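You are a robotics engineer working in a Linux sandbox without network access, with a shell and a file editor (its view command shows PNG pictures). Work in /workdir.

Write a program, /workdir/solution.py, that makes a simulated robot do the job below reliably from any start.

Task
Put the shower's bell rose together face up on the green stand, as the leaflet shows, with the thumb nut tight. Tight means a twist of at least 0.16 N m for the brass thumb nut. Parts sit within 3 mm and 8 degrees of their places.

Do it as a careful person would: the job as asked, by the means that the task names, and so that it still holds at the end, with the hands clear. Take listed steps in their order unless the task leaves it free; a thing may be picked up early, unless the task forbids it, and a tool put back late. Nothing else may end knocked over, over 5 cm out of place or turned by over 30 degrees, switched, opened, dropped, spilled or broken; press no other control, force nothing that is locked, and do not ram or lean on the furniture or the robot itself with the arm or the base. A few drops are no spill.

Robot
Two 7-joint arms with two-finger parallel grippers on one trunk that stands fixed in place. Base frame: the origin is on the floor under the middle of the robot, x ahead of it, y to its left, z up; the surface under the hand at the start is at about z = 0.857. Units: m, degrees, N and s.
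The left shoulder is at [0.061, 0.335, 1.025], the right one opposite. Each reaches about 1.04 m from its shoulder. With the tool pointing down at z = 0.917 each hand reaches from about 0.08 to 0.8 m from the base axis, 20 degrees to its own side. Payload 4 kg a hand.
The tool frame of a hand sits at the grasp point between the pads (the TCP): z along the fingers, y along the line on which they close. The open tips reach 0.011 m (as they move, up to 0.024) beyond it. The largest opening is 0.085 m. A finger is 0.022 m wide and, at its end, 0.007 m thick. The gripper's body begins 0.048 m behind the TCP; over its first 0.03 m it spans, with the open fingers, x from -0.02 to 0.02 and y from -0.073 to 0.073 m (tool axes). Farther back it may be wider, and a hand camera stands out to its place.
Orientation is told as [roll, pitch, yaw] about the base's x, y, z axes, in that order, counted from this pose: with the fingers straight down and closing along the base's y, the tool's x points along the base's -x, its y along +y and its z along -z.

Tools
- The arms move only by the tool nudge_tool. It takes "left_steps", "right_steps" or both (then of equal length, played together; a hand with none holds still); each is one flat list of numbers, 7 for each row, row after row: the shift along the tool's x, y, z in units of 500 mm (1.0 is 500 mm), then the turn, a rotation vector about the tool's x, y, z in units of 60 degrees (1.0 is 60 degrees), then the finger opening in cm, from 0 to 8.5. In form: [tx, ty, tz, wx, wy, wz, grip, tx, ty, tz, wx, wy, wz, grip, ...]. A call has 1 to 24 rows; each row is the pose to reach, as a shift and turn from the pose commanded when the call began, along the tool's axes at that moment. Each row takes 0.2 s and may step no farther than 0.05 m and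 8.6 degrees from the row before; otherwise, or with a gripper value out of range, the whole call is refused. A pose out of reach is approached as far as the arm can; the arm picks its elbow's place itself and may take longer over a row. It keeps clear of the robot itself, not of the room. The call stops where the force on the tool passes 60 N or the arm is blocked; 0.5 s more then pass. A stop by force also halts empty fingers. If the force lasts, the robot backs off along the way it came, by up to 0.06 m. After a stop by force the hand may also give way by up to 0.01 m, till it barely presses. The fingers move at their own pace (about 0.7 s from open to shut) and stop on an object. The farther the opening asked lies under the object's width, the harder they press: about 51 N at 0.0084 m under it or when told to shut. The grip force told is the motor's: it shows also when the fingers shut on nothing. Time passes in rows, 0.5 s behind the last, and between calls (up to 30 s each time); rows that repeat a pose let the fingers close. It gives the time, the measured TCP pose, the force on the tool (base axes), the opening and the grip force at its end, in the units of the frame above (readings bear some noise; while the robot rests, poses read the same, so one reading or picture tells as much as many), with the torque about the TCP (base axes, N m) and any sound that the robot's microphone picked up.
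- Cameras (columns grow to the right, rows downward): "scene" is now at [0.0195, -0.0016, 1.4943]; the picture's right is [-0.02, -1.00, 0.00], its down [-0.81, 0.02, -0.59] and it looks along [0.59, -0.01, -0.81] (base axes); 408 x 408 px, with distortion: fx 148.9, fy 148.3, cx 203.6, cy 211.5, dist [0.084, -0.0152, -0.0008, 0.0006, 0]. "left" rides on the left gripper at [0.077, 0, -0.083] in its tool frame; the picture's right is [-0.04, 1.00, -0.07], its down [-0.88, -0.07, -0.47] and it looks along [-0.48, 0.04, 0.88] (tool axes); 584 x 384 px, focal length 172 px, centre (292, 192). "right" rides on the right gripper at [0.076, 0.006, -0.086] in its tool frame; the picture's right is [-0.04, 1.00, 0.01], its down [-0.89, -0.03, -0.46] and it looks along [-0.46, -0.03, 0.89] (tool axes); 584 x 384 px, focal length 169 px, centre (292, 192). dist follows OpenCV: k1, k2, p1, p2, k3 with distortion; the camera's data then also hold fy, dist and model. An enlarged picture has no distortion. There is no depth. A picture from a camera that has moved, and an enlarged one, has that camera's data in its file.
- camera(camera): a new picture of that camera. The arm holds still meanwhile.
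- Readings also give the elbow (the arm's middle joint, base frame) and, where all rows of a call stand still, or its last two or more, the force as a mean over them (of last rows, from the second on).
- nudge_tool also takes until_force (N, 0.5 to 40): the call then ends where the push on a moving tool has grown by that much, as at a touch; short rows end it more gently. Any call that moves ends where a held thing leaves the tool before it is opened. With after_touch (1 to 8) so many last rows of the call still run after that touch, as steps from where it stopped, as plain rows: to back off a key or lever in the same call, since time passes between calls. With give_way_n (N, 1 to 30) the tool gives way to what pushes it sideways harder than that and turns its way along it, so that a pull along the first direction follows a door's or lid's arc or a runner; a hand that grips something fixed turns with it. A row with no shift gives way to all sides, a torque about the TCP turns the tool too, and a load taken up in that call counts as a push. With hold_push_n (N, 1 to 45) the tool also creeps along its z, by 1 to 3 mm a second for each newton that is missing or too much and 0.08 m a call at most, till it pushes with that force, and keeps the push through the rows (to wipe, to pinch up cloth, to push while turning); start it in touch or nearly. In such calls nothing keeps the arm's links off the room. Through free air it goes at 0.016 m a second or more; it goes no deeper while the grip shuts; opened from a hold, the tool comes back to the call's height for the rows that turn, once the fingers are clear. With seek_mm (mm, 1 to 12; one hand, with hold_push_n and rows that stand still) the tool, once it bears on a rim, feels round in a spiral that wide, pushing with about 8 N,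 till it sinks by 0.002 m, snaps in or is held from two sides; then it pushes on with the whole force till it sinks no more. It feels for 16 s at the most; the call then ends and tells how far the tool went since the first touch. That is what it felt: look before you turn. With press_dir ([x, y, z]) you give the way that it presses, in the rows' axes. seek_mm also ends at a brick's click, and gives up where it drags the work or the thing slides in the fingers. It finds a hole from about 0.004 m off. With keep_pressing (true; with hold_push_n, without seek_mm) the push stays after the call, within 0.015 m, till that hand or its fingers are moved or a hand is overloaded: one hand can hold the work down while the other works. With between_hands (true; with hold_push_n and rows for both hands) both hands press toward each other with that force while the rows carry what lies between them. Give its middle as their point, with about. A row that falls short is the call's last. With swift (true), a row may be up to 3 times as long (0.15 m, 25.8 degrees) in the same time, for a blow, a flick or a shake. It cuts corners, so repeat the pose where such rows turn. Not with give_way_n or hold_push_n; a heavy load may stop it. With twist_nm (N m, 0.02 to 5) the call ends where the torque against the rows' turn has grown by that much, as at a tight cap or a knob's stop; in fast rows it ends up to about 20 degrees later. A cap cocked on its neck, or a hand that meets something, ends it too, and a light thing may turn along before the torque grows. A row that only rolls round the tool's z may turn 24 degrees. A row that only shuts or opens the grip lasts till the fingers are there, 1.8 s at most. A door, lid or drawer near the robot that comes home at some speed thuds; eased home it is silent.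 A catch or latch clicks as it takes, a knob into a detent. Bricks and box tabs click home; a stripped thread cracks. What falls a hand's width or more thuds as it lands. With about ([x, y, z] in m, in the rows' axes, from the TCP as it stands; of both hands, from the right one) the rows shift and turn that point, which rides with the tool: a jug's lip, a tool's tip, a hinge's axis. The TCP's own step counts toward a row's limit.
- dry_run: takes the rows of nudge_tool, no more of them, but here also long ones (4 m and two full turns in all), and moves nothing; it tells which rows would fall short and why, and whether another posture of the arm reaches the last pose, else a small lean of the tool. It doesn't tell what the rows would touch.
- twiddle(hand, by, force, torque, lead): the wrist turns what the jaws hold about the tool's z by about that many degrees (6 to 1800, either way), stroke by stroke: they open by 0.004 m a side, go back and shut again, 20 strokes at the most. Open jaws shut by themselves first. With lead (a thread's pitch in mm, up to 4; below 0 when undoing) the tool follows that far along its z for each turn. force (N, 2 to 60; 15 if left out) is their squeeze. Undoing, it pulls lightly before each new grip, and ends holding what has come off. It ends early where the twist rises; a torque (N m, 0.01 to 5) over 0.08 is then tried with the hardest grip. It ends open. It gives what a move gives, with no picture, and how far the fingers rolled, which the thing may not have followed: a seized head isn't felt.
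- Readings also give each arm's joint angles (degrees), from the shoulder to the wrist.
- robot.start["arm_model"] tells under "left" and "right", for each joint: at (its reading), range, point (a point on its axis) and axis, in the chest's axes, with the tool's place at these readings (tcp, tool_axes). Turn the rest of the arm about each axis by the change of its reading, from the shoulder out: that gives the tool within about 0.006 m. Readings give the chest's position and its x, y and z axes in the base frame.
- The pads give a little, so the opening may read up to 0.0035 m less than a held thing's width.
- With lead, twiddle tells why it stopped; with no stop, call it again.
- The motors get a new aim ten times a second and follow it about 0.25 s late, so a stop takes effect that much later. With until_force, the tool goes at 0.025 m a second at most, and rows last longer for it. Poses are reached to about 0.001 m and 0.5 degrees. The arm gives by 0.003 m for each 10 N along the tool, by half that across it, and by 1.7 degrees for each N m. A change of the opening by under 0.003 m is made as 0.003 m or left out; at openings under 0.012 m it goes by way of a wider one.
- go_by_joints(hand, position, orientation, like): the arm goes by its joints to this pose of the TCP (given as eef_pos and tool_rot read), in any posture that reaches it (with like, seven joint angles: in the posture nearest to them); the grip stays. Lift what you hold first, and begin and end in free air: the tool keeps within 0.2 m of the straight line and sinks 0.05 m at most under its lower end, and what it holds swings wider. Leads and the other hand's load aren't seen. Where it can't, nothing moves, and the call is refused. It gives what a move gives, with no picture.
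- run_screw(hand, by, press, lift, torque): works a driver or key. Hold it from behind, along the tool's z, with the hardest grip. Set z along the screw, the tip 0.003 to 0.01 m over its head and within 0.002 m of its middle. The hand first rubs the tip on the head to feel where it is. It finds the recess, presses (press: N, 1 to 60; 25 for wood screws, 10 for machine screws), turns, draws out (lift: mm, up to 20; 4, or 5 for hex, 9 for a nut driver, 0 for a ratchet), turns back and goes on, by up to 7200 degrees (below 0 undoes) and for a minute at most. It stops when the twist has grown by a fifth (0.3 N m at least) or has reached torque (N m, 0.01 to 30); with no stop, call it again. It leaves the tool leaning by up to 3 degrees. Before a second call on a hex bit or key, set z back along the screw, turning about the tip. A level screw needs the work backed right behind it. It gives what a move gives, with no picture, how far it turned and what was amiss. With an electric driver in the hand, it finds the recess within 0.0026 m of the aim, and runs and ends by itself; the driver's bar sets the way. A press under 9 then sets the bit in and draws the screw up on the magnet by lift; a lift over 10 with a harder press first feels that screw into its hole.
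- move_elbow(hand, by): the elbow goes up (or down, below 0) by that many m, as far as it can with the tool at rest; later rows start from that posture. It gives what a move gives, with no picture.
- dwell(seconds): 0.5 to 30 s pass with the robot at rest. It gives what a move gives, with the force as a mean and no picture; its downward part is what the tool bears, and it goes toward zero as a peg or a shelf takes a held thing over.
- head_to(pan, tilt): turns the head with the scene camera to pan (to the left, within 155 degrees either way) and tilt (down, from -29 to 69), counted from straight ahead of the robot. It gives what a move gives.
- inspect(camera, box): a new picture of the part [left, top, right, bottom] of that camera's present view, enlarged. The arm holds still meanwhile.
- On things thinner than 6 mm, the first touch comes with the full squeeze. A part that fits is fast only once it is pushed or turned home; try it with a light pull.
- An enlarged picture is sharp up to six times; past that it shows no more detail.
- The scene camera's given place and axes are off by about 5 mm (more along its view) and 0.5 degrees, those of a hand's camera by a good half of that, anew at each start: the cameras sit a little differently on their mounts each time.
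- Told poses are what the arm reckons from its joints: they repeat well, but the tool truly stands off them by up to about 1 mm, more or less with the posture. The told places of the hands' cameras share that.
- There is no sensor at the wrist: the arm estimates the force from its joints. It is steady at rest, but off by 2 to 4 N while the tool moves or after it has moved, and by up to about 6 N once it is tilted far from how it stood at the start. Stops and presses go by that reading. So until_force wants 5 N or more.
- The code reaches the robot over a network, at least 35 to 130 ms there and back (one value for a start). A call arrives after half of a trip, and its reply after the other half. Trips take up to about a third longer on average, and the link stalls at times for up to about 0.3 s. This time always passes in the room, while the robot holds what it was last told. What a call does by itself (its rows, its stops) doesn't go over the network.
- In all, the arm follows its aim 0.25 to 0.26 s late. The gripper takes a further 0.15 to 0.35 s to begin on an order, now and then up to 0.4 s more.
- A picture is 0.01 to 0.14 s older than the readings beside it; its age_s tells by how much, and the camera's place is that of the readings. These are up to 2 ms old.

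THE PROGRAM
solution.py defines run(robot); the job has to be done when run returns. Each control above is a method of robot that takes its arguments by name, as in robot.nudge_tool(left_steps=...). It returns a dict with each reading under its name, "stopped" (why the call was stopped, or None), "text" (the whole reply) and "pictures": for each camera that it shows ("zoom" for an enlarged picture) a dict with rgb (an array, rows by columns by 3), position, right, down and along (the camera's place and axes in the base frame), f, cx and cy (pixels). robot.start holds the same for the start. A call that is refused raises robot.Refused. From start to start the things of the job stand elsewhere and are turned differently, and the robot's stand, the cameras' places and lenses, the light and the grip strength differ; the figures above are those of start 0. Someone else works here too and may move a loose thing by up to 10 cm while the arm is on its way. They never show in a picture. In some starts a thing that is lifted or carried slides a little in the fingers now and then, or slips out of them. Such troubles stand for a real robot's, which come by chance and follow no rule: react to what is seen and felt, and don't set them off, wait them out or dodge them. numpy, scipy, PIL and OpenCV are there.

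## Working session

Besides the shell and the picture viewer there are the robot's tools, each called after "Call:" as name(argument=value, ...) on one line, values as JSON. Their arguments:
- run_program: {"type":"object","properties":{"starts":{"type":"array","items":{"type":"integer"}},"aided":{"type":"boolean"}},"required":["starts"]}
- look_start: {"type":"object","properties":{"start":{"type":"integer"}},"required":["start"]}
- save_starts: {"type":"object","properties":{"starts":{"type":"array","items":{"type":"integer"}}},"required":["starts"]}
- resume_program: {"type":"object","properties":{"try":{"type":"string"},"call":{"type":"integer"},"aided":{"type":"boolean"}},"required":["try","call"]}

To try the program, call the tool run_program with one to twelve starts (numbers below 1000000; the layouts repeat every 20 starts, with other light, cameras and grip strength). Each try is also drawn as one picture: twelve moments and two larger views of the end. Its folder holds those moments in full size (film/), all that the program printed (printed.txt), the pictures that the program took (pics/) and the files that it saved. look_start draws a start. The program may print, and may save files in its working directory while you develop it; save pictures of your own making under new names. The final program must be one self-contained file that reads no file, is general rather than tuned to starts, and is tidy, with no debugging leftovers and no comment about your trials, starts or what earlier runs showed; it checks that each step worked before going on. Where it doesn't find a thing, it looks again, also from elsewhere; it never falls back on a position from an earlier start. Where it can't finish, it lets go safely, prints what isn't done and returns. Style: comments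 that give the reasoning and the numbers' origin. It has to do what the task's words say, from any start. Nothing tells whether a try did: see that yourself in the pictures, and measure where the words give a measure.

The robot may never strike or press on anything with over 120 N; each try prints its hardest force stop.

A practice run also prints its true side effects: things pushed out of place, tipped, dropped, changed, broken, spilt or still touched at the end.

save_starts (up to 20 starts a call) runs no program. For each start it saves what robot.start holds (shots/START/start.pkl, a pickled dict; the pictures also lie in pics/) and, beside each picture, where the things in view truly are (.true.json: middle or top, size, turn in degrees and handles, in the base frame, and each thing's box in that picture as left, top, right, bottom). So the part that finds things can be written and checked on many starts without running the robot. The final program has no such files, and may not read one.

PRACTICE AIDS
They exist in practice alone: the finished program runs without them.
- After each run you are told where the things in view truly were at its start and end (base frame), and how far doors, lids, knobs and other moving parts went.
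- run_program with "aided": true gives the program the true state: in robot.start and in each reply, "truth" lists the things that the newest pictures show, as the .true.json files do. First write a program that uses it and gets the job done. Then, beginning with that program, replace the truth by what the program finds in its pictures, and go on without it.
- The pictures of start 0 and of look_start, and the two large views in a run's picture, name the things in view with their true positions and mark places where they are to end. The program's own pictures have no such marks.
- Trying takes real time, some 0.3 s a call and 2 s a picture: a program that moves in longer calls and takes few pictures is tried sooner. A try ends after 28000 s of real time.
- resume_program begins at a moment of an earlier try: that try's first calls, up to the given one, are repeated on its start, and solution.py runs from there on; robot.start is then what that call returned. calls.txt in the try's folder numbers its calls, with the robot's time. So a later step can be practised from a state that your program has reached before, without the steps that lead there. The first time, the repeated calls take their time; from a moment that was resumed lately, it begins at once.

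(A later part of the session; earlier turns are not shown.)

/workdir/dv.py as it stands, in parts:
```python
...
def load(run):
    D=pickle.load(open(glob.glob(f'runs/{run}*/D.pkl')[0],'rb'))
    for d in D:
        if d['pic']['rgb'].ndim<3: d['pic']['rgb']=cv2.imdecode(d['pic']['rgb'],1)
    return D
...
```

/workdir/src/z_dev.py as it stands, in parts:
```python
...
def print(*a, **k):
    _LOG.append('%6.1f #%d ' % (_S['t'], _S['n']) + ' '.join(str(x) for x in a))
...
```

```bash
cd /workdir && cat src/c_vision.py
```

```text
# ---------------------------------------------------------------- seeing

# foot: middle of the underside; axis: the thing's own "up"; quality: share of its edges found
Pose = namedtuple("Pose", "foot axis quality")
DARK = 12               # added to all grey levels, so that the grain of dark places does not count
LEAST_COLOUR = 0.4
LEAST_QUALITY = 0.45


class View:
    """One picture and its camera. error: the camera's shift and turn on its mount, in tool axes."""

    def __init__(self, picture, tool_axes, error):
        self.rgb = picture["rgb"].astype(np.float32)
        self.f = picture["f"]
        self.centre = np.array([picture["cx"], picture["cy"]]) - 0.5     # arrays count pixel middles
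        self.tool_axes = tool_axes
        self.told_pos = np.array(picture["position"], float)
        told = np.stack([picture["right"], picture["down"], picture["along"]], 1)
        self.told_axes = Rotation.from_matrix(told).as_matrix()
        self.correct(error)

    def correct(self, error):
        self.pos = self.told_pos + self.tool_axes @ error[:3]
        self.axes = turn(self.tool_axes @ error[3:]) @ self.told_axes

    def project(self, points):
        d = (points - self.pos) @ self.axes
        return d[..., :2] / np.maximum(d[..., 2:], 1e-3) * self.f + self.centre

    def grain(self, point):
        """The size of a pixel at that point."""
        return abs((point - self.pos) @ self.axes[:, 2]) / self.f

    def on_plane(self, pixels, point, normal=UP):
        rays = np.c_[(pixels - self.centre) / self.f, np.ones(len(pixels))] @ self.axes.T
        return self.pos + rays * ((point - self.pos) @ normal / (rays @ normal))[:, None]

    def sample(self, pixels):
        pixels = pixels.astype(np.float32)
        return cv2.remap(self.rgb, pixels[..., 0], pixels[..., 1], cv2.INTER_LINEAR, borderMode=cv2.BORDER_REPLICATE)

    def inside(self, pixels):
        return ((pixels > 2) & (pixels < np.array(self.rgb.shape[1::-1]) - 3)).all(-1)

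    def plan(self, centre, axis, cells, step):
        """The plane through centre as seen straight along axis, and where the picture covers it."""
        u, v = across(axis)
        g = np.arange(-cells, cells + 1) * step
        pixels = self.project(centre + g[:, None, None] * u + g[:, None] * v)
        return self.sample(pixels), self.inside(pixels)

    def edges(self, points, outward, along, reach, sign):
        """The strongest edge within reach of each expected edge point, to a fraction of a pixel."""
        at = self.project(points)
        tangent = unit(self.project(points + along * 1e-4) - at)
        normal = tangent[:, ::-1] * [1, -1]
        scale = ((self.project(points + outward * 1e-4) - at) * normal).sum(1) / 1e-4
        normal *= np.sign(scale)[:, None]
        span = max(1.5, reach * np.abs(scale).mean())
        d = np.arange(-span - 3, span + 3.1, 0.25)
        lines = at[:, None] + normal[:, None] * d[:, None]
        profile = sum(self.sample(lines + k * tangent[:, None]) for k in (-1, 0, 1)) / 3
        slope = gaussian_filter1d(profile, 3, axis=1, order=1) * 4
        strength = np.linalg.norm(slope, axis=2) if sign == 0 else sign * slope.sum(2) / 3 ** 0.5
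        best = np.where(np.abs(d) <= span, strength, -1).argmax(1).clip(1, len(d) - 2)
        before, peak, after = (strength[np.arange(len(at)), best + k] for k in (-1, 0, 1))
        shift = 0.5 * (before - after) / np.minimum(before - 2 * peak + after, -1e-6)
        found = (peak > 2.5) & (peak >= before) & (peak >= after) & self.inside(at)      # 2.5: the grain
        return at + normal * (d[best] + 0.25 * shift.clip(-1, 1))[:, None], found


def across(axis):
    u = unit(np.cross([0, 1, 0], axis))
    return u, np.cross(axis, u)


def search(view, thing, foot, radius, axis=UP):
    """The likeliest places of the thing's foot within radius, best first, as (score 0..1, place).

    The score is the share of its rings along which an edge runs the right way, whatever the
    contrast, times how well its band has the right colour.
    """
    step = max(view.grain(foot + axis * thing.height * MM), thing.width * MM / 80, radius / 450)
    reach = int(radius / step) + 1
    pad = int(max(thing.width / 2, thing.band.outer) * MM / step) + 4
    g = np.arange(-pad, pad + 1) * step
    r, angle = np.hypot(g[:, None], g), np.arctan2(g, g[:, None])
    u, v = across(axis)
    facing = np.cos(angle) * ((view.pos - foot) @ u) + np.sin(angle) * ((view.pos - foot) @ v) - r

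    def total(image, kernel):
        return cv2.filter2D(image.astype(np.float32), -1, kernel.astype(np.float32))[pad:-pad, pad:-pad]

    def plan(height):
        rgb, seen = view.plan(foot + axis * height * MM, axis, reach + pad, step)
        return rgb + DARK, seen

    score, sought = 0, 0
    for ring in thing.rings:
        circle = np.exp(-0.5 * ((r - ring.radius * MM) / step) ** 2)
        arc = circle * (ring.side * facing >= 0) / circle.sum() * ring.weight
        sought += arc.sum()
        rgb, seen = plan(ring.height)
        du, dv = np.gradient(cv2.GaussianBlur(np.log(rgb), (0, 0), 0.8), axis=(0, 1))
        if ring.sign:
            du, dv = du.mean(2), dv.mean(2)
            size = (np.hypot(du, dv) + 0.03) * ring.sign
            first, second, turns = du / size, dv / size, 1
        else:                           # doubled angles make an edge and its opposite alike
            size = (du * du + dv * dv).mean(2) + 0.03 ** 2
            first, second, turns = (du * du - dv * dv).mean(2) / size, 2 * (du * dv).mean(2) / size, 2
        score += total(first * seen, arc * np.cos(turns * angle)) + total(second * seen, arc * np.sin(turns * angle))
    rgb, seen = plan(thing.band.height)
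    band = (r > thing.band.inner * MM - step / 2) & (r < thing.band.outer * MM + step / 2)
    score *= (0.3 + 0.7 * total(thing.band.colour(*rgb.transpose(2, 0, 1)) * seen, band / band.sum())) / sought

    g = np.arange(-reach, reach + 1) * step
    score[np.hypot(g[:, None], g) > radius] = -1
    places = []
    for _ in range(3):
        i, j = np.unravel_index(score.argmax(), score.shape)
        places.append((float(score[i, j]), foot + g[i] * u + g[j] * v))
        score[np.hypot(g[:, None] - g[i], g - g[j]) < min(thing.width * MM / 2, radius / 4)] = -1
    return places


def fit(views, thing, foot, axis=UP, free="xyz"):
    """Fit the thing's rings to the pictures' edges; free names what may change (a, b: its tilt)."""
    x = np.r_[foot / MM, axis[:2] / axis[2] * 20]           # a tilt counts as mm at 20 mm radius
    chosen = ["xyzab".index(letter) for letter in free]
    grain = max(view.grain(foot) for view in views) / MM

    def pose(values):
        y = x.copy()
        y[chosen] = values
        return y[:3] * MM, unit(np.r_[y[3:] / 20, 1])

    def misfit(values):
        foot, axis = pose(values)
        middles = [foot + axis * ring.height * MM for _, ring, _ in found]
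        return np.concatenate([np.linalg.norm(view.on_plane(pixels, middle, axis) - middle, axis=1) / MM - ring.radius
                               for (view, ring, pixels), middle in zip(found, middles)])

    for reach in (1.2, 0.8, 0.4):
        foot, axis = pose(x[chosen])
        outward = heading(np.arange(0, 360, 4.0))[:, :2] @ np.array(across(axis))
        found, sought = [], 0
        for view in views:
            for ring in thing.rings:
                points = foot + (axis * ring.height + outward * ring.radius) * MM
                sharp = ring.side * ((view.pos - points) * outward).sum(1) >= 0
                if sharp.any():
                    out = outward[sharp]
                    pixels, ok = view.edges(points[sharp], out, np.cross(axis, out), reach * MM, ring.sign)
                    found.append((view, ring, pixels[ok]))
                    sought += sharp.sum()
        if sum(len(pixels) for _, _, pixels in found) < 12:
            return Pose(foot, axis, 0.0)
        x[chosen] = least_squares(misfit, x[chosen], loss="cauchy", f_scale=reach / 4).x
    return Pose(*pose(x[chosen]), float((np.abs(misfit(x[chosen])) < max(0.2, 0.5 * grain)).sum() / sought))


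def socket_misfit(view, edges, x):
    """How far (mm) edge points lie off the socket's two hexagons with middle x[:3] (mm) and turn x[3]."""
    centre, flats = x[:3] * MM, heading(x[3] + np.arange(0, 360, 60))
    return np.concatenate([((view.on_plane(pixels, centre) - centre) @ flats.T).max(1) / MM - width / 2
                           for width, pixels in edges])


def fit_socket(view, centre):
    """Fit the hexagonal top of the stand's socket. Gives its pose, its turn and its edge points."""
    # The corners reach beyond 21.6 mm and the flats do not, so the brightness there tells the turn.
    angles = np.arange(0, 360, 3.0)
    brightness = view.sample(view.project(centre + heading(angles) * 21.6 * MM)[None])[0].sum(1)
    x = np.r_[centre / MM, np.degrees(np.angle(brightness @ np.exp(6j * np.radians(angles)))) / 6 + 30]
    spread = np.tile(np.linspace(-0.23, 0.23, 10), 6)[:, None]
    for reach in (2.5, 1.2, 0.5):
        outward = heading(x[3] + np.repeat(np.arange(0, 360, 60), 10))
        along, edges = np.cross(UP, outward), []
        for width, sign in ((24.66, 1), (40.23, -1)):       # across the flats, inside and outside
            pixels, ok = view.edges((x[:3] + (outward / 2 + along * spread) * width) * MM, outward, along, reach * MM, sign)
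            edges.append((width, pixels[ok]))
        if sum(len(pixels) for _, pixels in edges) < 12:
            return Pose(centre, UP, 0.0), 0.0, edges
        x = least_squares(lambda y: socket_misfit(view, edges, y), x, loss="soft_l1", f_scale=0.2).x
    return Pose(x[:3] * MM, UP, float((np.abs(socket_misfit(view, edges, x)) < 0.25).sum() / 120)), x[3], edges


def colour_match(view, thing, pose):
    """The share of the thing's band that has the right colour."""
    outward = heading(np.arange(0, 360, 6.0))[:, :2] @ np.array(across(pose.axis))
    radii = np.linspace(thing.band.inner, thing.band.outer, 4)[:, None, None]
    rgb = view.sample(view.project(pose.foot + (pose.axis * thing.band.height + radii * outward) * MM))
    return float(thing.band.colour(*(rgb.mean(0) + DARK).T).mean())


def recognise(view, thing, foot, radius, axis=UP, free="xyz"):
    """The thing's pose if the picture shows it within radius of foot, else None."""
    best = Pose(foot, axis, 0.0)
    for place in [foot] + [place for _, place in search(view, thing, foot, radius, axis)]:
        pose = fit_socket(view, place)[0] if thing is STAND else fit([view], thing, place, axis, free)
        if pose.quality > best.quality and (thing is STAND or colour_match(view, thing, pose) > LEAST_COLOUR):
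            best = pose
        if best.quality > 0.85:
            break
    return best if best.quality > LEAST_QUALITY else None


def fit_camera(views, near):
    """Find how the camera really sits on the hand from views of the socket from opposite sides and
    two heights. A shift along the fingers does not show that way and is left at zero."""
    sightings = [fit_socket(view, search(view, STAND, near, 15 * MM)[0][1]) for view in views]

    def misfit(x):
        for view in views:
            view.correct(np.insert(x[4:], 2, 0) * MM)
        return np.concatenate([socket_misfit(view, edges, x) for view, (_, _, edges) in zip(views, sightings)])

    x = least_squares(misfit, np.r_[near / MM, sightings[0][1], np.zeros(5)], loss="soft_l1", f_scale=0.2).x
    return Pose(x[:3] * MM, UP, float((np.abs(misfit(x)) < 0.5).sum() / 120 / len(views))), np.insert(x[4:], 2, 0) * MM


def free_ground(view, thing, foot, holder):
    """A function that tells how far points are from anything that stands on the ground round the thing."""
    step, cells = 0.5 * MM, 160
    rgb, seen = view.plan(foot, UP, cells, step)
    g = np.arange(-cells, cells + 1) * step

    def distance(point):
        return np.hypot(foot[0] + g[:, None] - point[0], foot[1] + g - point[1])

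    top = view.on_plane(view.project(foot + UP * thing.height * MM)[None], foot)[0]
    own = np.minimum(distance(foot), distance(top)) < (thing.width / 2 * 1.08 + 1.5) * MM
    # Shadows change the brightness but hardly the hue, so the ground is told by its hue.
    shade = np.log(cv2.GaussianBlur(rgb, (0, 0), 1.2) + 6)
    hue = shade - shade.mean(2, keepdims=True)
    ground = np.median(hue[seen & ~own & (distance(foot) < (thing.width / 2 + 12) * MM)], axis=0)
    other = (np.linalg.norm(hue - ground, axis=2) > 0.2) & seen & ~own
    other = cv2.morphologyEx(other.astype(np.uint8), cv2.MORPH_OPEN, np.ones((3, 3), np.uint8))
    room = cv2.distanceTransform(1 - other, cv2.DIST_L2, 5) * step
    # The board's lip and the bell's holder have the board's own hue. The lip runs 5 mm wide along
    # the table, which is the one patch larger than any part.
    _, labels, stats, _ = cv2.connectedComponentsWithStats(other)
    wide = np.isin(labels, 1 + np.flatnonzero(stats[1:, 2:4].max(1) * step > 0.11))
    room = np.minimum(room, cv2.distanceTransform(1 - wide.astype(np.uint8), cv2.DIST_L2, 5) * step - 5 * MM)
    room = np.minimum(room, distance(holder) - 21 * MM)
    return lambda points: room[tuple(np.rint((points - foot)[:, :2] / step + cells).astype(int).T)]
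```

Call:
run_program(starts=[41,48], aided=true)

```text
start 41: the program ran to its end; ended at 970 s after 437 calls; force stops 0; side effects: none; picture: runs/024_start41/film.png
truly, at the start (base frame, m): green holding stand middle [0.351, -0.135, 0.881], turned -10.0 degrees; chrome bell middle [0.369, 0.007, 0.911], turned -112.0 degrees; green flow limiter middle [0.291, 0.008, 0.876], turned -58.0 degrees; yellow grit screen middle [0.262, 0.118, 0.876], turned -128.0 degrees; white spreader disc middle [0.277, 0.171, 0.879], turned -169.0 degrees; black rubber gasket middle [0.344, 0.2, 0.875], turned -174.0 degrees; grey nozzle plate middle [0.338, 0.089, 0.876], turned 51.0 degrees; brass thumb nut middle [0.262, 0.074, 0.879], turned -16.0 degrees; mini shower gel bottle flip top middle [0.511, -0.161, 0.94], turned to -0.0 degrees (shut 0.0, open 150.0); mini shower gel bottle flip top middle [0.514, -0.21, 0.94], turned to -0.0 degrees (shut 0.0, open 150.0); mini shower gel bottle flip top middle [0.521, -0.259, 0.94], turned to -0.0 degrees (shut 0.0, open 150.0); mini shower gel bottle middle [0.512, -0.161, 0.9], turned -84.0 degrees; mini shower gel bottle middle [0.515, -0.21, 0.9], turned -84.0 degrees; mini shower gel bottle middle [0.522, -0.259, 0.9], turned -84.0 degrees; empty bulb box middle [0.554, 0.302, 0.943], turned -93.0 degrees; comb middle [0.488, 0.17, 0.868], turned 100.0 degrees
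truly, at the end (base frame, m): green holding stand middle [0.35, -0.136, 0.881], turned -96.0 degrees; chrome bell middle [0.35, -0.136, 0.925], turned 139.0 degrees; green flow limiter middle [0.351, -0.136, 0.918], turned -141.0 degrees; yellow grit screen middle [0.351, -0.136, 0.928], turned 143.0 degrees; white spreader disc middle [0.351, -0.136, 0.94], turned 155.0 degrees; black rubber gasket middle [0.351, -0.137, 0.945], turned 156.0 degrees; grey nozzle plate middle [0.351, -0.137, 0.953], turned -42.0 degrees; brass thumb nut middle [0.35, -0.136, 0.965], turned -74.0 degrees; mini shower gel bottle flip top middle [0.511, -0.161, 0.94], turned to -0.0 degrees (shut 0.0, open 150.0); mini shower gel bottle flip top middle [0.514, -0.21, 0.94], turned to -0.0 degrees (shut 0.0, open 150.0); mini shower gel bottle middle [0.512, -0.161, 0.9], turned -84.0 degrees; mini shower gel bottle middle [0.515, -0.21, 0.9], turned -84.0 degrees; mini shower gel bottle flip top middle [0.521, -0.259, 0.94], turned to -0.0 degrees (shut 0.0, open 150.0); empty soap pack middle [0.533, -0.084, 0.887], turned -64.0 degrees; mini shower gel bottle middle [0.522, -0.259, 0.9], turned -84.0 degrees; nail brush middle [0.492, 0.01, 0.88], turned 91.0 degrees
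truly, parts that move: mini shower gel bottle flip top turns from 0 (shut) to 150 (open) degrees: -0 at the start, -0 to -0 on the way, -0 at the end; mini shower gel bottle flip top turns from 0 (shut) to 150 (open) degrees: -0 at the start, -0 to -0 on the way, -0 at the end; mini shower gel bottle flip top turns from 0 (shut) to 150 (open) degrees: -0 at the start, -0 to -0 on the way, -0 at the end; left top bench drawer slides from 0 (shut) to 400 (open) mm: 0 at the start, 0 to 0 on the way, 0 at the end; mini shower gel bottle flip top turns from 0 (shut) to 150 (open) degrees: -0 at the start, -0 to -0 on the way, -0 at the end
 197.4 #135 The spreader disc: it is no longer where it was.
 970.2 #437 Not done: the thumb nut does not get tight

start 48: the program ran to its end; ended at 880 s after 463 calls; force stops 0; side effects: none; picture: runs/024_start48/film.png
truly, at the start (base frame, m): green holding stand middle [0.328, -0.305, 0.885], turned 4.0 degrees; chrome bell middle [0.354, -0.122, 0.915], turned -134.0 degrees; green flow limiter middle [0.263, -0.111, 0.88], turned -140.0 degrees; yellow grit screen middle [0.274, 0.01, 0.879], turned -19.0 degrees; white spreader disc middle [0.286, 0.058, 0.882], turned -86.0 degrees; black rubber gasket middle [0.338, -0.018, 0.878], turned 4.0 degrees; grey nozzle plate middle [0.374, 0.041, 0.879], turned 80.0 degrees; brass thumb nut middle [0.266, -0.031, 0.883], turned 143.0 degrees; mini shower gel bottle flip top middle [0.456, -0.357, 0.943], turned to -0.0 degrees (shut 0.0, open 150.0); mini shower gel bottle flip top middle [0.448, -0.406, 0.943], turned to -0.0 degrees (shut 0.0, open 150.0); mini shower gel bottle flip top middle [0.444, -0.456, 0.943], turned to -0.0 degrees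 (shut 0.0, open 150.0); mini shower gel bottle middle [0.456, -0.357, 0.903], turned -96.0 degrees; mini shower gel bottle middle [0.449, -0.406, 0.903], turned -96.0 degrees; empty bulb box middle [0.598, 0.085, 0.947], turned -105.0 degrees; comb middle [0.469, 0.02, 0.872], turned 86.0 degrees; mini shower gel bottle middle [0.445, -0.456, 0.903], turned -96.0 degrees
truly, at the end (base frame, m): green holding stand middle [0.328, -0.304, 0.885], turned 157.0 degrees; chrome bell middle [0.328, -0.304, 0.929], turned 32.0 degrees; green flow limiter middle [0.328, -0.304, 0.922], turned 15.0 degrees; yellow grit screen middle [0.328, -0.304, 0.931], turned 118.0 degrees; white spreader disc middle [0.328, -0.304, 0.943], turned 61.0 degrees; black rubber gasket middle [0.328, -0.305, 0.948], turned 152.0 degrees; grey nozzle plate middle [0.328, -0.304, 0.956], turned 172.0 degrees; brass thumb nut middle [0.328, -0.304, 0.968], turned 138.0 degrees; mini shower gel bottle flip top middle [0.456, -0.357, 0.943], turned to -0.0 degrees (shut 0.0, open 150.0); mini shower gel bottle flip top middle [0.448, -0.406, 0.943], turned to -0.0 degrees (shut 0.0, open 150.0); mini shower gel bottle middle [0.456, -0.357, 0.903], turned -96.0 degrees; mini shower gel bottle middle [0.449, -0.406, 0.903], turned -96.0 degrees; mini shower gel bottle flip top middle [0.444, -0.456, 0.943], turned to -0.0 degrees (shut 0.0, open 150.0); mini shower gel bottle middle [0.445, -0.456, 0.903], turned -96.0 degrees; empty soap pack middle [0.493, -0.288, 0.89], turned -76.0 degrees; nail brush middle [0.474, -0.187, 0.884], turned 79.0 degrees
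truly, parts that move: mini shower gel bottle flip top turns from 0 (shut) to 150 (open) degrees: -0 at the start, -0 to -0 on the way, -0 at the end; mini shower gel bottle flip top turns from 0 (shut) to 150 (open) degrees: -0 at the start, -0 to -0 on the way, -0 at the end; mini shower gel bottle flip top turns from 0 (shut) to 150 (open) degrees: -0 at the start, -0 to -0 on the way, -0 at the end; left top bench drawer slides from 0 (shut) to 400 (open) mm: 0 at the start, 0 to 0 on the way, 0 at the end; mini shower gel bottle flip top turns from 0 (shut) to 150 (open) degrees: -0 at the start, -0 to -0 on the way, -0 at the end
 879.6 #463 Done.
```

```bash
cd /workdir && for r in runs/024_start41 runs/024_start48; do echo == $r; awk '/tighten/{f=1} f' $r/log.txt | cut -c1-210 | grep -v "twiddle 180 0.06 False" | head -70; done
```

```text
== runs/024_start41
 426.8 #310 >> /put:nut/tighten joints [ 52.  10.  22. 107.  -4.  65.  61.]
 633.2 #344 !! twiddle 119.0 ['stopped: the twist at the wrist rose to the torque asked for'] [0.3513, -0.1353, 0.9881]
 633.2 #344 twiddle 180 0.06 True [ 0.3513 -0.1353  0.9881] -141 [ 19.3  10.6 -16.5 106.5   3.   63.7   2. ]
 644.4 #347 !! nudge_tool  ["left hand out of reach, approached as far as the arm can: row 9 (row 9: the arm would meet the robot's body; short by 0.017 m and 2.0 degrees)"] [0.3505, -0.1361, 0.9883]
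 645.2 #348 !! nudge_tool  ["left hand out of reach, approached as far as the arm can: row 1 (row 1: the arm would meet the robot's body; short by 0.01 m and 0.0 degrees)"] [0.3505, -0.1361, 0.9883]
 646.7 #349 !! nudge_tool  ["left hand out of reach, approached as far as the arm can: row 4 (row 4: the arm would meet the robot's body; short by 0.016 m and 0.0 degrees)"] [0.3505, -0.1361, 0.9883]
 687.1 #358 hold [0.2978 0.0479 0.8934] [ 0.3237 -0.0921  0.9075] [ -86.   -68.   -63.5  143.8  -86.6   99.2 -158.6]
 693.5 #359 twiddle 40 0.25 False [ 0.3501 -0.1362  0.9883] -258 [  31.5    9.4   -2.5  107.5    0.5   63.  -112.6]
 702.5 #361 twiddle 40 0.25 False [ 0.3509 -0.135   0.9883] -258 [  31.5    9.6   -2.5  107.3    0.5   63.1 -112.4]
 711.7 #363 twiddle 40 0.25 False [ 0.3506 -0.1357  0.9886] -259 [  31.4    9.7   -2.4  107.     0.3   63.5 -112.4]
 721.0 #365 twiddle 40 0.25 False [ 0.3507 -0.1359  0.9881] -258 [  31.2    9.6   -2.5  107.4    0.2   63.1 -111.9]
 731.0 #367 twiddle 40 0.25 False [ 0.3499 -0.1357  0.9881] -258 [  31.7    9.5   -2.6  107.4    1.    63.1 -113.2]
 740.3 #369 twiddle 40 0.25 False [ 0.3512 -0.1358  0.9882] -258 [  31.2    9.3   -2.5  107.6    0.3   62.6 -112.3]
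 749.1 #371 twiddle 40 0.25 False [ 0.35   -0.1357  0.9886] -258 [  31.3    9.8   -2.5  107.     0.3   63.6 -112.3]
 758.4 #373 twiddle 40 0.25 False [ 0.3509 -0.1357  0.9888] -258 [  31.3    9.4   -2.6  107.5    0.6   62.9 -112.3]
 768.4 #375 twiddle 40 0.25 False [ 0.3504 -0.1356  0.9885] -258 [  31.5    9.5   -2.6  107.4    0.7   63.  -112.7]
 777.1 #377 twiddle 40 0.25 False [ 0.3507 -0.1356  0.9889] -259 [  31.4    9.9   -2.5  106.8    0.4   63.8 -112.7]
 786.4 #379 twiddle 40 0.25 False [ 0.3502 -0.1355  0.989 ] -258 [  31.1    9.3   -2.6  107.5    0.2   63.  -112. ]
 794.2 #381 twiddle 40 0.25 False [ 0.3507 -0.1353  0.989 ] -258 [  31.6    9.5   -2.7  107.3    1.    63.2 -113.1]
 802.3 #383 twiddle 40 0.25 False [ 0.3504 -0.1355  0.9887] -258 [  31.1    9.6   -2.6  107.2    0.3   63.4 -111.8]
 810.3 #385 twiddle 40 0.25 False [ 0.3501 -0.1365  0.9885] -258 [  31.3    9.5   -2.7  107.4    0.7   63.2 -112.6]
 819.9 #387 twiddle 40 0.25 False [ 0.3509 -0.1349  0.9884] -259 [  31.3    9.5   -2.7  107.3    0.5   63.  -112.7]
 828.1 #389 twiddle 40 0.25 False [ 0.3503 -0.1358  0.9883] -258 [  31.2    9.4   -2.7  107.5    0.5   63.  -112.3]
 837.1 #391 twiddle 40 0.25 False [ 0.3508 -0.1361  0.9881] -259 [  31.2    9.8   -2.6  107.     0.4   63.5 -112.4]
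 846.5 #393 twiddle 40 0.25 False [ 0.3501 -0.1348  0.9885] -258 [  31.2    9.4   -2.7  107.5    0.4   62.9 -112.5]
 855.5 #395 twiddle 40 0.25 False [ 0.3505 -0.1358  0.9886] -258 [  31.2    9.7   -2.6  107.1    0.4   63.4 -112.6]
 863.9 #397 twiddle 40 0.25 False [ 0.3505 -0.1357  0.9889] -258 [  31.3    9.4   -2.8  107.4    0.7   63.  -112.5]
 866.0 #399 XX stand -25 z865 bell -149 z885 nut -1 z957
 873.7 #400 twiddle 40 0.16 False [ 0.3504 -0.1363  0.9887] -258 [  31.2    9.7   -2.6  107.1    0.4   63.5 -112.5]
 875.7 #402 XX 0.16 False stand -64 z865 bell 172 z885 nut -40 z957
 882.0 #403 twiddle 40 0.25 False [ 0.3507 -0.1357  0.988 ] -258 [  31.4    9.5   -2.8  107.4    0.8   63.  -112.6]
 884.0 #405 XX 0.25 False stand -103 z865 bell 132 z885 nut -80 z957
 891.4 #406 twiddle 40 0.25 False [ 0.3505 -0.1357  0.9882] -258 [  31.     9.5   -2.6  107.4    0.1   63.  -111.9]
 893.5 #408 XX 0.25 False stand -142 z865 bell 94 z885 nut -119 z957
 899.4 #409 twiddle 40 0.3 False [ 0.3507 -0.1352  0.9882] -258 [  31.3    9.5   -2.7  107.4    0.6   63.  -112.6]
 901.4 #411 XX 0.3 False stand 179 z865 bell 55 z885 nut -158 z957
 907.6 #412 twiddle 40 0.35 False [ 0.3506 -0.1355  0.9882] -258 [  31.3    9.6   -2.6  107.3    0.4   63.1 -112.3]
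 909.5 #414 XX 0.35 False stand 139 z865 bell 15 z885 nut 162 z957
 915.7 #415 twiddle 40 0.4 False [ 0.3505 -0.1357  0.9881] -258 [  31.3    9.8   -2.6  107.     0.5   63.6 -112.5]
 917.7 #417 XX 0.4 False stand 100 z865 bell -24 z885 nut 123 z957
 924.1 #418 twiddle 40 0.5 False [ 0.3501 -0.1355  0.9877] -258 [  31.4    9.6   -2.7  107.4    0.7   63.  -112.6]
 926.1 #420 XX 0.5 False stand 61 z865 bell -63 z885 nut 84 z957
 932.1 #421 twiddle 40 0.6 False [ 0.3504 -0.136   0.9878] -258 [  31.1    9.5   -2.6  107.5    0.3   62.9 -112.2]
 934.1 #423 XX 0.6 False stand 21 z865 bell -103 z885 nut 44 z957
 940.0 #424 twiddle 40 0.7 False [ 0.3506 -0.135   0.9879] -258 [  31.2    9.6   -2.8  107.4    0.4   62.9 -112.4]
 942.1 #426 XX 0.7 False stand -18 z865 bell -142 z885 nut 5 z957
 948.4 #427 twiddle 40 0.85 False [ 0.3511 -0.1363  0.9876] -258 [  31.4    9.8   -2.7  107.1    0.8   63.4 -112.7]
 950.4 #429 XX 0.85 False stand -57 z865 bell 179 z885 nut -35 z957
 956.8 #430 twiddle 40 1.0 False [ 0.3501 -0.1353  0.9872] -258 [  31.3    9.3   -2.8  107.9    0.6   62.4 -112.8]
 958.8 #432 XX 1.0 False stand -96 z865 bell 139 z885 nut -74 z957
 970.2 #437 Not done: the thumb nut does not get tight
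== runs/024_start48
 447.0 #362 >> /put:nut/tighten joints [ 20.  -2.  14. 118.   0.  64.  84.]
 634.9 #396 !! twiddle 150.0 ['stopped: the twist at the wrist rose to the torque asked for'] [0.3279, -0.3045, 0.992]
 634.9 #396 twiddle 180 0.06 True [ 0.3279 -0.3045  0.992 ] -179 [  2.4  -1.4  -3.  118.6   0.3  62.7  -4.5]
 644.8 #399 !! nudge_tool  ["left hand out of reach, approached as far as the arm can: row 9 (row 9: the arm would meet the robot's body; short by 0.026 m and 2.0 degrees)"] [0.3285, -0.3037, 0.9922]
 645.5 #400 !! nudge_tool  ["left hand out of reach, approached as far as the arm can: row 1 (row 1: the arm would meet the robot's body; short by 0.015 m and 0.0 degrees)"] [0.3285, -0.3035, 0.9922]
 646.2 #401 !! nudge_tool  ["left hand out of reach, approached as far as the arm can: row 1 (row 1: the arm would meet the robot's body; short by 0.011 m and 0.0 degrees)", "stopped in row 1 (left hand): the a
 654.7 #403 !! nudge_tool  ["stopped in row 16 (left hand): the arm was blocked (arm near the robot's body); the commanded pose is now the measured one"] [0.3285, -0.3036, 0.9922]
 656.2 #404 !! nudge_tool  ["stopped in row 5 (left hand): the arm was blocked (arm near the robot's body); the commanded pose is now the measured one"] [0.3285, -0.3035, 0.9922]
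 701.6 #414 hold [0.2892 0.0922 0.8983] [ 0.3085 -0.2567  0.911 ] [ -91.4  -62.8  -63.1  139.3  -73.1   98.3 -150.8]
 708.9 #415 twiddle 40 0.25 False [ 0.3283 -0.3039  0.9921] -267 [  0.9  -1.2  -4.5 118.4   0.1  62.8 -92.7]
 723.2 #417 !! twiddle 2.0 ['stopped: the twist at the wrist rose to the torque asked for'] [0.3283, -0.3047, 0.9922]
 723.2 #417 twiddle 40 0.25 True [ 0.3283 -0.3047  0.9922] -247 [  0.8  -1.7  -3.7 118.9  -0.5  62.3 -71.3]
 736.8 #419 !! twiddle 8.0 ['stopped: the twist at the wrist rose to the torque asked for'] [0.3274, -0.3045, 0.9928]
 736.8 #419 twiddle 40 0.25 True [ 0.3274 -0.3045  0.9928] -242 [  1.   -1.7  -3.7 118.8  -0.5  62.4 -66.5]
 738.0 #421 XX stand 4 z869 bell -116 z889 nut 46 z961
 750.1 #422 !! twiddle 2.0 ['stopped: the twist at the wrist rose to the torque asked for'] [0.328, -0.3032, 0.9928]
 750.1 #422 twiddle 40 0.16 True [ 0.328  -0.3032  0.9928] -240 [  1.3  -1.7  -3.9 118.7  -0.2  62.5 -64.8]
 751.2 #424 XX 0.16 True stand 3 z869 bell -118 z889 nut 33 z961
 763.3 #425 !! twiddle 2.0 ['stopped: the twist at the wrist rose to the torque asked for'] [0.3275, -0.3041, 0.9931]
 763.3 #425 twiddle 40 0.25 True [ 0.3275 -0.3041  0.9931] -237 [  1.4  -1.2  -3.8 118.2   0.   63.3 -62.1]
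 764.5 #427 XX 0.25 True stand -1 z869 bell -121 z889 nut 22 z961
 776.7 #428 !! twiddle 8.0 ['stopped: the twist at the wrist rose to the torque asked for'] [0.3283, -0.3042, 0.9937]
 776.7 #428 twiddle 40 0.25 True [ 0.3283 -0.3042  0.9937] -241 [  1.2  -1.2  -3.8 118.1  -0.1  63.3 -66.4]
 777.8 #430 XX 0.25 True stand -8 z869 bell -130 z889 nut 8 z961
 789.7 #431 !! twiddle 8.0 ['stopped: the twist at the wrist rose to the torque asked for'] [0.3284, -0.3038, 0.9938]
 789.7 #431 twiddle 40 0.3 True [ 0.3284 -0.3038  0.9938] -239 [  1.1  -1.8  -3.6 118.7  -0.6  62.5 -63. ]
 790.8 #433 XX 0.3 True stand -15 z869 bell -137 z889 nut -4 z961
 803.2 #434 !! twiddle 8.0 ['stopped: the twist at the wrist rose to the torque asked for'] [0.3277, -0.3046, 0.9944]
 803.2 #434 twiddle 40 0.35 True [ 0.3277 -0.3046  0.9944] -242 [  1.3  -1.3  -3.9 118.1   0.   63.4 -67.6]
 804.3 #436 XX 0.35 True stand -25 z869 bell -147 z889 nut -20 z961
 819.0 #437 twiddle 40 0.4 False [ 0.3287 -0.3023  0.9944] -275 [   0.6   -1.8   -5.2  118.5    0.1   62.6 -101. ]
 821.1 #439 XX 0.4 False stand -60 z869 bell 175 z889 nut -68 z961
 829.1 #440 twiddle 40 0.5 False [ 0.3281 -0.3053  0.9948] -267 [  0.6  -1.5  -4.6 118.1   0.2  63.3 -92.8]
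 831.0 #442 XX 0.5 False stand -95 z869 bell 140 z889 nut -106 z961
 838.3 #443 twiddle 40 0.6 False [ 0.328  -0.3035  0.9956] -267 [  0.4  -1.6  -4.6 118.1  -0.4  63.4 -91.9]
 840.1 #445 XX 0.6 False stand -125 z869 bell 111 z889 nut -136 z961
 847.0 #446 twiddle 40 0.7 False [ 0.328  -0.3041  0.9956] -268 [  0.4  -1.6  -4.6 118.1  -0.3  63.4 -92.7]
 849.0 #448 XX 0.7 False stand -151 z869 bell 84 z889 nut -164 z961
 855.7 #449 twiddle 40 0.85 False [ 0.328  -0.3038  0.9958] -267 [  0.5  -1.4  -4.7 117.9  -0.1  63.7 -92.3]
 857.4 #451 XX 0.85 False stand -178 z869 bell 58 z889 nut 167 z961
 864.1 #452 twiddle 40 1.0 False [ 0.328  -0.3042  0.9957] -268 [  0.6  -1.4  -4.7 117.9   0.   63.7 -92.8]
 866.0 #454 XX 1.0 False stand 157 z869 bell 32 z889 nut 138 z961
 876.5 #459 << tighten  None gap 34.7  
 876.5 #459 << put thumb nut None gap 34.7  
 876.5 #459 >> /is_seated:nut joints [  4.  -3.  -1. 116.  -0.  66.  85.]
 879.6 #463       search v83 thumb nut r 8 [(0.82, '[ 327.8 -302.7  961.4]'), (0.36, '[ 329.3 -301.2  961.4]')]
 879.6 #463       rec v83 nut Pose([ 327.9 -303.6  960.1] ax[0. 0.] q0.89) TRUE [328, -304] z[961, 976] yaw138 tilt0
 879.6 #463 seated thumb nut (array([ 0.1,  0.6, -0.9]), array([-0.7, -0.1]), 0.94)
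 879.6 #463 << is_seated thumb nut True gap 85.0  
 879.6 #463 Done.
```

View /workdir/runs/024_start41/film.png

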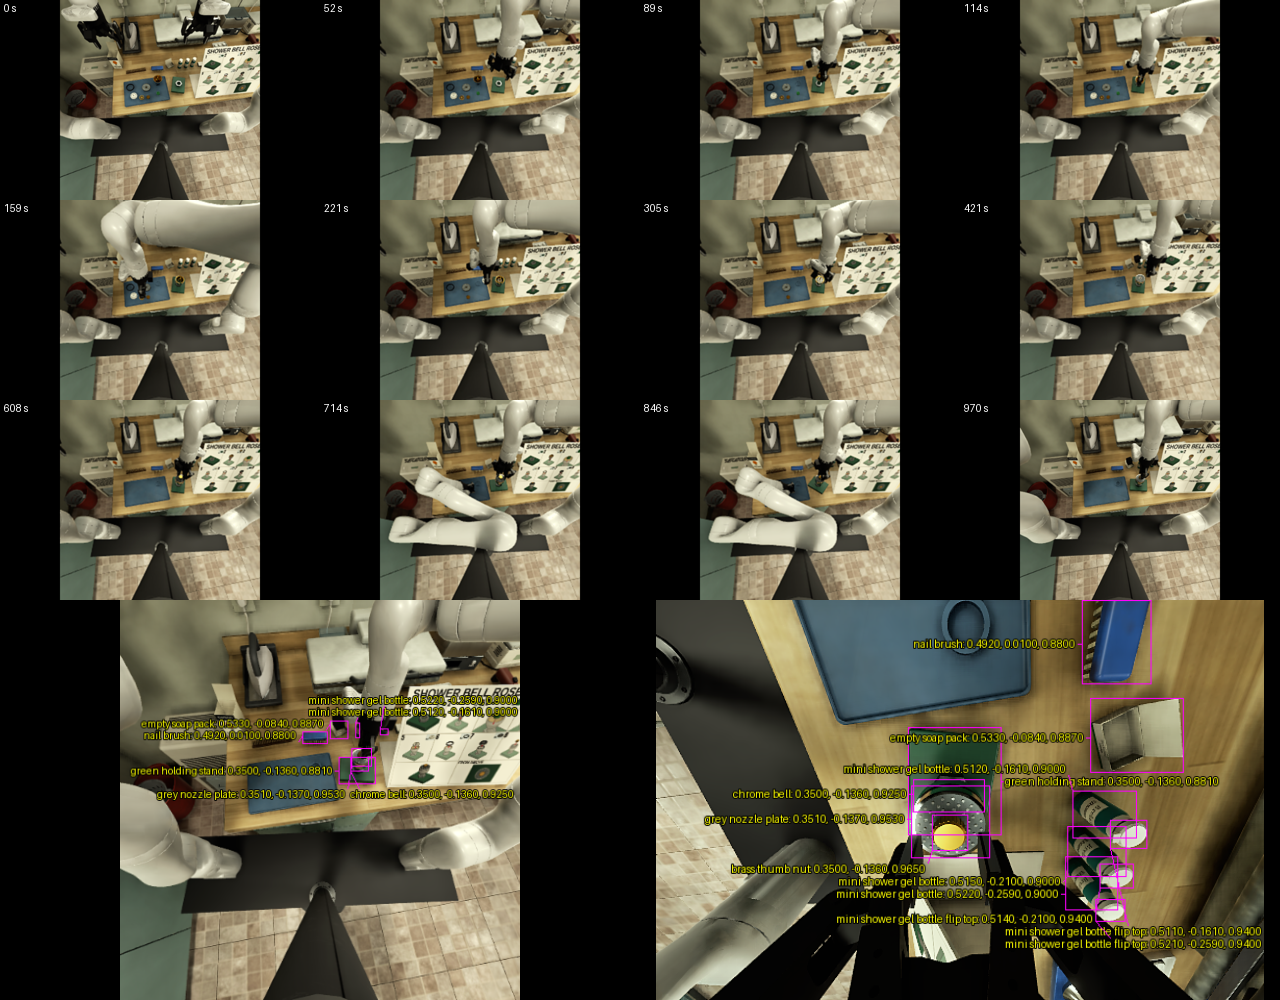

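```bash
cd /workdir && cat kin.py; python3 -c "
import pickle,numpy as np
np.set_printoptions(precision=3,suppress=True,linewidth=200)
for r,(a,b) in (('024_start41',(344,360)),('024_start48',(396,416))):
    C=pickle.load(open('runs/%s/C.pkl'%r,'rb'))
    for c in C:
        if c[0]<6 or a<=c[0]<=b: print(c[0],c[1],c[11],c[12],c[13],c[10])
"; sed -n 345,350p runs/024_start41/calls.txt | cut -c1-300; python3 -c "
import pickle
s=pickle.load(open('shots/0/start.pkl','rb')); import pprint; pprint.pprint(s['arm_model'],width=200,compact=True)"
```

```text
import numpy as np, pickle
from devlib import *
st=pickle.load(open('shots/0/start.pkl','rb'))
def fk(m,q):
    R=np.eye(3); t=np.zeros(3); ax=[];pt=[]
    for a,p,q0,qi in zip(m['axis'],m['point'],m['at'],q):
        a=np.array(a);a=a/np.linalg.norm(a);p=np.array(p)
        ax.append(R@a); pt.append(R@p+t)
        Ri=Rot.from_rotvec(a*np.radians(qi-q0)).as_matrix()
        t=R@(p-Ri@p)+t; R=R@Ri
    return R@np.array(m['tcp'])+t+[0,0,1.025], R@np.array(m['tool_axes']).T, np.array(ax), np.array(pt)+[0,0,1.025]
def ik(m,p,Rg,q):
    q=np.array(q,float)
    for i in range(200):
        x,R,ax,pt=fk(m,q)
        e=np.r_[p-x,Rot.from_matrix(Rg@R.T).as_rotvec()]
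        if np.linalg.norm(e)<1e-5: break
        J=np.r_[np.cross(ax,x-pt).T,ax.T]; J[:,2]*=0
        q+=np.degrees(np.clip(np.linalg.lstsq(J,e,rcond=None)[0],-.2,.2))
    return q
if __name__=='__main__':
    m=st['arm_model']['right']
    for p in ([0.33,-0.14,0.95],[0.33,-0.35,0.95],[0.33,-0.35,1.1],[0.33,-0.35,1.2],[0.48,-0.2,0.95],[0.25,-0.22,0.88],[0.25,-0.22,1.0],[0.25,0,0.88],[0.28,0.18,0.88],[0.48,0.2,0.88],[0.48,0.2,1.0],[0.38,-0.05,1.2]):
        print(p, ik(m,np.array(p),rpy2R([0,0,-90]),m['at']).round(0))
1 nudge_tool [0.4045, 0.2187, 1.17] [1.0, 1.0, -0.5] [0.1, 7.8, -21.3, 75.9, 2.9, 96.8, 159.3] None
2 nudge_tool [0.3004, 0.4001, 1.1897] [2.6, -1.8, -0.8] [54.2, -17.2, 47.9, 88.6, 13.0, 102.8, 175.4] None
3 go_by_joints [0.2996, 0.4002, 1.1896] [1.1, -1.6, 0.9] [-84.7, -13.3, -48.5, 86.4, -10.2, 102.2, -175.3] None
4 nudge_tool [0.2996, 0.4001, 1.1896] [1.3, -1.7, 0.7] [-84.7, -13.3, -48.5, 86.4, -10.2, 102.2, -175.3] None
5 nudge_tool [0.2995, 0.4003, 1.1896] [1.0, -1.0, 1.1] [-84.7, -13.3, -48.5, 86.4, -10.2, 102.2, -175.2] None
344 twiddle [0.2996, 0.4001, 1.1896] [1.7, -0.8, 0.4] [-84.4, -13.2, -48.3, 86.4, -10.1, 102.2, -175.4] the twist at the wrist rose to the torque asked for
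345 nudge_tool [0.2996, 0.4001, 1.1896] [1.7, -0.8, 0.2] [-84.4, -13.2, -48.3, 86.4, -10.1, 102.2, -175.4] None
346 nudge_tool [0.2996, 0.4001, 1.1896] [1.8, -0.8, 0.2] [-84.4, -13.2, -48.3, 86.4, -10.1, 102.2, -175.4] None
347 nudge_tool [0.2901, 0.0918, 1.1099] [3.1, -0.1, -0.7] [-84.9, -53.1, -33.2, 117.3, -61.1, 117.5, -170.6] None
348 nudge_tool [0.2908, 0.0856, 1.1034] [1.3, 0.6, 1.0] [-84.8, -54.2, -34.0, 118.0, -62.1, 117.3, -171.1] None
349 nudge_tool [0.2986, 0.0463, 1.0616] [1.8, 0.2, 1.1] [-85.2, -61.8, -38.3, 121.6, -69.7, 117.2, -174.1] None
350 nudge_tool [0.2985, 0.0458, 1.0398] [0.6, -2.3, 0.9] [-85.3, -63.4, -40.1, 124.8, -70.7, 115.7, -172.3] None
351 nudge_tool [0.2988, 0.0455, 1.0184] [1.5, -1.4, -0.3] [-85.9, -65.3, -41.7, 127.9, -72.0, 115.0, -170.3] None
352 nudge_tool [0.2986, 0.0458, 0.9963] [1.6, -0.8, 0.6] [-86.3, -66.9, -43.8, 131.0, -73.5, 113.6, -168.3] None
353 nudge_tool [0.2987, 0.0461, 0.9744] [2.3, -0.2, 1.4] [-85.9, -67.6, -46.9, 133.9, -75.3, 111.0, -166.7] None
354 nudge_tool [0.2984, 0.046, 0.9526] [2.0, -0.1, 0.4] [-85.6, -68.4, -50.4, 136.5, -77.5, 108.3, -165.2] None
355 nudge_tool [0.2987, 0.0456, 0.931] [1.7, -0.9, 0.6] [-85.7, -69.1, -54.3, 139.0, -80.3, 105.8, -163.5] None
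356 nudge_tool [0.2983, 0.046, 0.9089] [1.2, -1.9, 1.2] [-85.2, -68.6, -59.6, 141.4, -83.7, 101.5, -161.7] None
357 nudge_tool [0.2984, 0.0463, 0.9013] [-1.0, 0.0, 1.9] [-84.9, -67.8, -61.9, 142.1, -84.9, 99.2, -161.0] None
358 nudge_tool [0.2978, 0.0479, 0.8934] [0.2, -2.7, 18.0] [-86.0, -68.0, -63.5, 143.8, -86.6, 99.2, -158.6] None
359 twiddle [0.2978, 0.0479, 0.8934] [0.3, -2.5, 17.9] [-86.0, -68.0, -63.5, 143.8, -86.6, 99.2, -158.6] None
360 nudge_tool [0.2978, 0.0479, 0.8934] [0.1, -2.7, 17.9] [-86.0, -68.0, -63.5, 143.8, -86.6, 99.2, -158.6] None
1 nudge_tool [0.4575, 0.041, 1.1918] [0.0, 0.0, 0.0] [35.2, 27.7, -1.5, 43.1, 0.7, 109.3, 143.7] None
2 nudge_tool [0.2997, 0.4001, 1.1899] [-0.2, -0.6, -0.2] [54.6, -17.5, 48.0, 88.6, 13.1, 103.0, 175.0] None
3 go_by_joints [0.3005, 0.3994, 1.1895] [-0.1, -0.1, 0.9] [-84.7, -13.2, -48.7, 86.3, -10.2, 102.3, -175.2] None
4 nudge_tool [0.3005, 0.3994, 1.1895] [-0.1, -0.1, 0.8] [-84.7, -13.2, -48.7, 86.3, -10.2, 102.3, -175.2] None
5 nudge_tool [0.3005, 0.3994, 1.1895] [-0.2, 0.6, 1.1] [-84.7, -13.2, -48.7, 86.3, -10.2, 102.2, -175.2] None
396 twiddle [0.3005, 0.3994, 1.1895] [0.8, -0.8, -0.2] [-84.5, -13.1, -48.6, 86.3, -10.1, 102.2, -175.3] the twist at the wrist rose to the torque asked for
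397 nudge_tool [0.3005, 0.3994, 1.1895] [0.8, -0.8, -0.1] [-84.5, -13.1, -48.6, 86.3, -10.1, 102.2, -175.3] None
398 nudge_tool [0.3005, 0.3994, 1.1895] [0.8, -0.7, -0.2] [-84.5, -13.1, -48.6, 86.3, -10.1, 102.2, -175.3] None
399 nudge_tool [0.2904, 0.0925, 1.1332] [-0.4, 1.3, 1.3] [-84.0, -48.0, -40.7, 104.9, -56.4, 117.5, -175.4] None
400 nudge_tool [0.2901, 0.0894, 1.1303] [-0.4, 1.3, 0.8] [-83.8, -48.4, -40.9, 105.3, -56.8, 117.3, -175.6] None
401 nudge_tool [0.2901, 0.0895, 1.1303] [-1.2, 1.0, 0.0] [-83.8, -48.4, -40.9, 105.3, -56.8, 117.3, -175.6] stopped in row 1 (left hand): the arm was blocked (arm near the robot's body); the commanded pose is now the measured one
402 nudge_tool [0.2904, 0.0897, 1.1084] [-1.0, 1.5, 1.6] [-83.8, -49.7, -42.0, 109.0, -57.1, 115.2, -173.6] None
403 nudge_tool [0.2905, 0.0895, 1.0948] [-0.4, 0.9, 1.2] [-83.8, -50.6, -42.8, 111.3, -57.4, 113.8, -172.4] stopped in row 16 (left hand): the arm was blocked (arm near the robot's body); the commanded pose is now the measured one
404 nudge_tool [0.2907, 0.0899, 1.0916] [-0.1, 0.4, 2.2] [-83.8, -50.7, -43.0, 111.8, -57.4, 113.5, -172.1] stopped in row 5 (left hand): the arm was blocked (arm near the robot's body); the commanded pose is now the measured one
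405 nudge_tool [0.2903, 0.0899, 1.0697] [-0.8, -0.4, 2.5] [-84.0, -52.0, -44.4, 115.4, -58.1, 111.3, -170.1] None
406 nudge_tool [0.2905, 0.0895, 1.0477] [-0.3, -0.2, 1.5] [-84.3, -53.3, -46.1, 118.8, -59.1, 109.3, -168.2] None
407 nudge_tool [0.2904, 0.0897, 1.0258] [-0.7, 0.0, 1.9] [-84.8, -54.6, -47.9, 122.0, -60.2, 107.2, -166.1] None
408 nudge_tool [0.2905, 0.0897, 1.0031] [0.1, 0.4, 2.1] [-85.5, -55.9, -50.2, 125.2, -61.8, 105.2, -164.0] None
409 nudge_tool [0.2908, 0.0896, 0.9815] [-0.1, 0.5, 1.8] [-86.7, -57.6, -52.2, 128.2, -63.6, 104.0, -161.5] None
410 nudge_tool [0.2905, 0.0892, 0.9598] [0.5, 0.4, 2.6] [-87.5, -59.0, -54.8, 131.0, -65.6, 102.4, -159.4] None
411 nudge_tool [0.2912, 0.09, 0.9375] [1.4, 0.0, 2.4] [-88.8, -60.4, -57.7, 133.7, -68.0, 100.8, -156.9] None
412 nudge_tool [0.2906, 0.0899, 0.9156] [1.7, 0.5, 1.7] [-90.0, -62.0, -60.8, 136.3, -70.7, 99.5, -154.5] None
413 nudge_tool [0.2905, 0.0896, 0.9043] [2.1, -0.1, 2.1] [-90.7, -62.9, -62.4, 137.5, -72.2, 98.9, -153.3] None
414 nudge_tool [0.2892, 0.0922, 0.8983] [1.9, -3.1, 17.6] [-91.4, -62.8, -63.1, 139.3, -73.1, 98.3, -150.8] None
415 twiddle [0.2892, 0.0922, 0.8983] [1.8, -3.0, 17.6] [-91.4, -62.8, -63.1, 139.3, -73.1, 98.3, -150.8] None
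416 nudge_tool [0.2892, 0.0922, 0.8983] [1.7, -3.2, 17.6] [-91.4, -62.8, -63.1, 139.3, -73.1, 98.3, -150.8] None
345 636.2 s nudge_tool
346 641.3 s nudge_tool
347 644.4 s nudge_tool
348 645.2 s nudge_tool
349 646.7 s nudge_tool
350 651.7 s nudge_tool
{'left': {'at': [9.99, 18.87, -27.29, 72.18, 8.44, 90.99, 144.1],
          'axis': [[0.0, 0.0, -1.0], [0.1734, 0.9848, 0.0], [0.3186, -0.0561, 0.9462], [0.5814, 0.8, -0.1483], [0.8103, -0.5859, 0.0159], [0.586, 0.8103, -0.0017], [-0.002, -0.0006, -1.0]],
          'point': [[0.06, 0.33, -0.1284], [0.0609, 0.3353, 0.0], [0.1291, 0.3298, 0.1991], [0.1924, 0.3129, 0.3991], [0.3576, 0.1857, 0.4033], [0.4433, 0.1235, 0.405], [0.4428, 0.1232, 0.2376]],
          'range': [[-175.0, 175.0], [-126.0, 126.0], [-175.0, 175.0], [2.0, 145.0], [-175.0, 175.0], [-117.0, 117.0], [-175.0, 175.0]],
          'slides': [False, False, False, False, False, False, False],
          'tcp': [0.4426, 0.1231, 0.0955],
          'tool_axes': [[-1.0, -0.0005, 0.002], [-0.0005, 1.0, -0.0006], [-0.002, -0.0006, -1.0]]},
 'right': {'at': [30.27, 2.52, -0.24, 73.86, 0.06, 103.51, 149.45],
           'axis': [[0.0, 0.0, 1.0], [-0.5041, 0.8636, 0.0], [-0.038, -0.0222, -0.999], [-0.5078, 0.8615, 0.0002], [-0.8373, -0.4935, -0.2354], [-0.5076, 0.8616, -0.0009], [-0.002, -0.0002, 1.0]],
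           'point': [[0.06, -0.33, -0.1284], [0.0627, -0.3346, 0.0], [0.0739, -0.3355, 0.2102], [0.0787, -0.3253, 0.4204], [0.25, -0.217, 0.4694], [0.3386, -0.1645, 0.4944],
                     [0.3388, -0.1644, 0.3269]],
           'range': [[-175.0, 175.0], [-126.0, 126.0], [-175.0, 175.0], [2.0, 145.0], [-175.0, 175.0], [-117.0, 117.0], [-175.0, 175.0]],
           'slides': [False, False, False, False, False, False, False],
           'tcp': [0.3391, -0.1643, 0.1849],
           'tool_axes': [[-1.0, 0.0008, -0.002], [0.0008, 1.0, 0.0002], [0.002, 0.0002, -1.0]]}}
```

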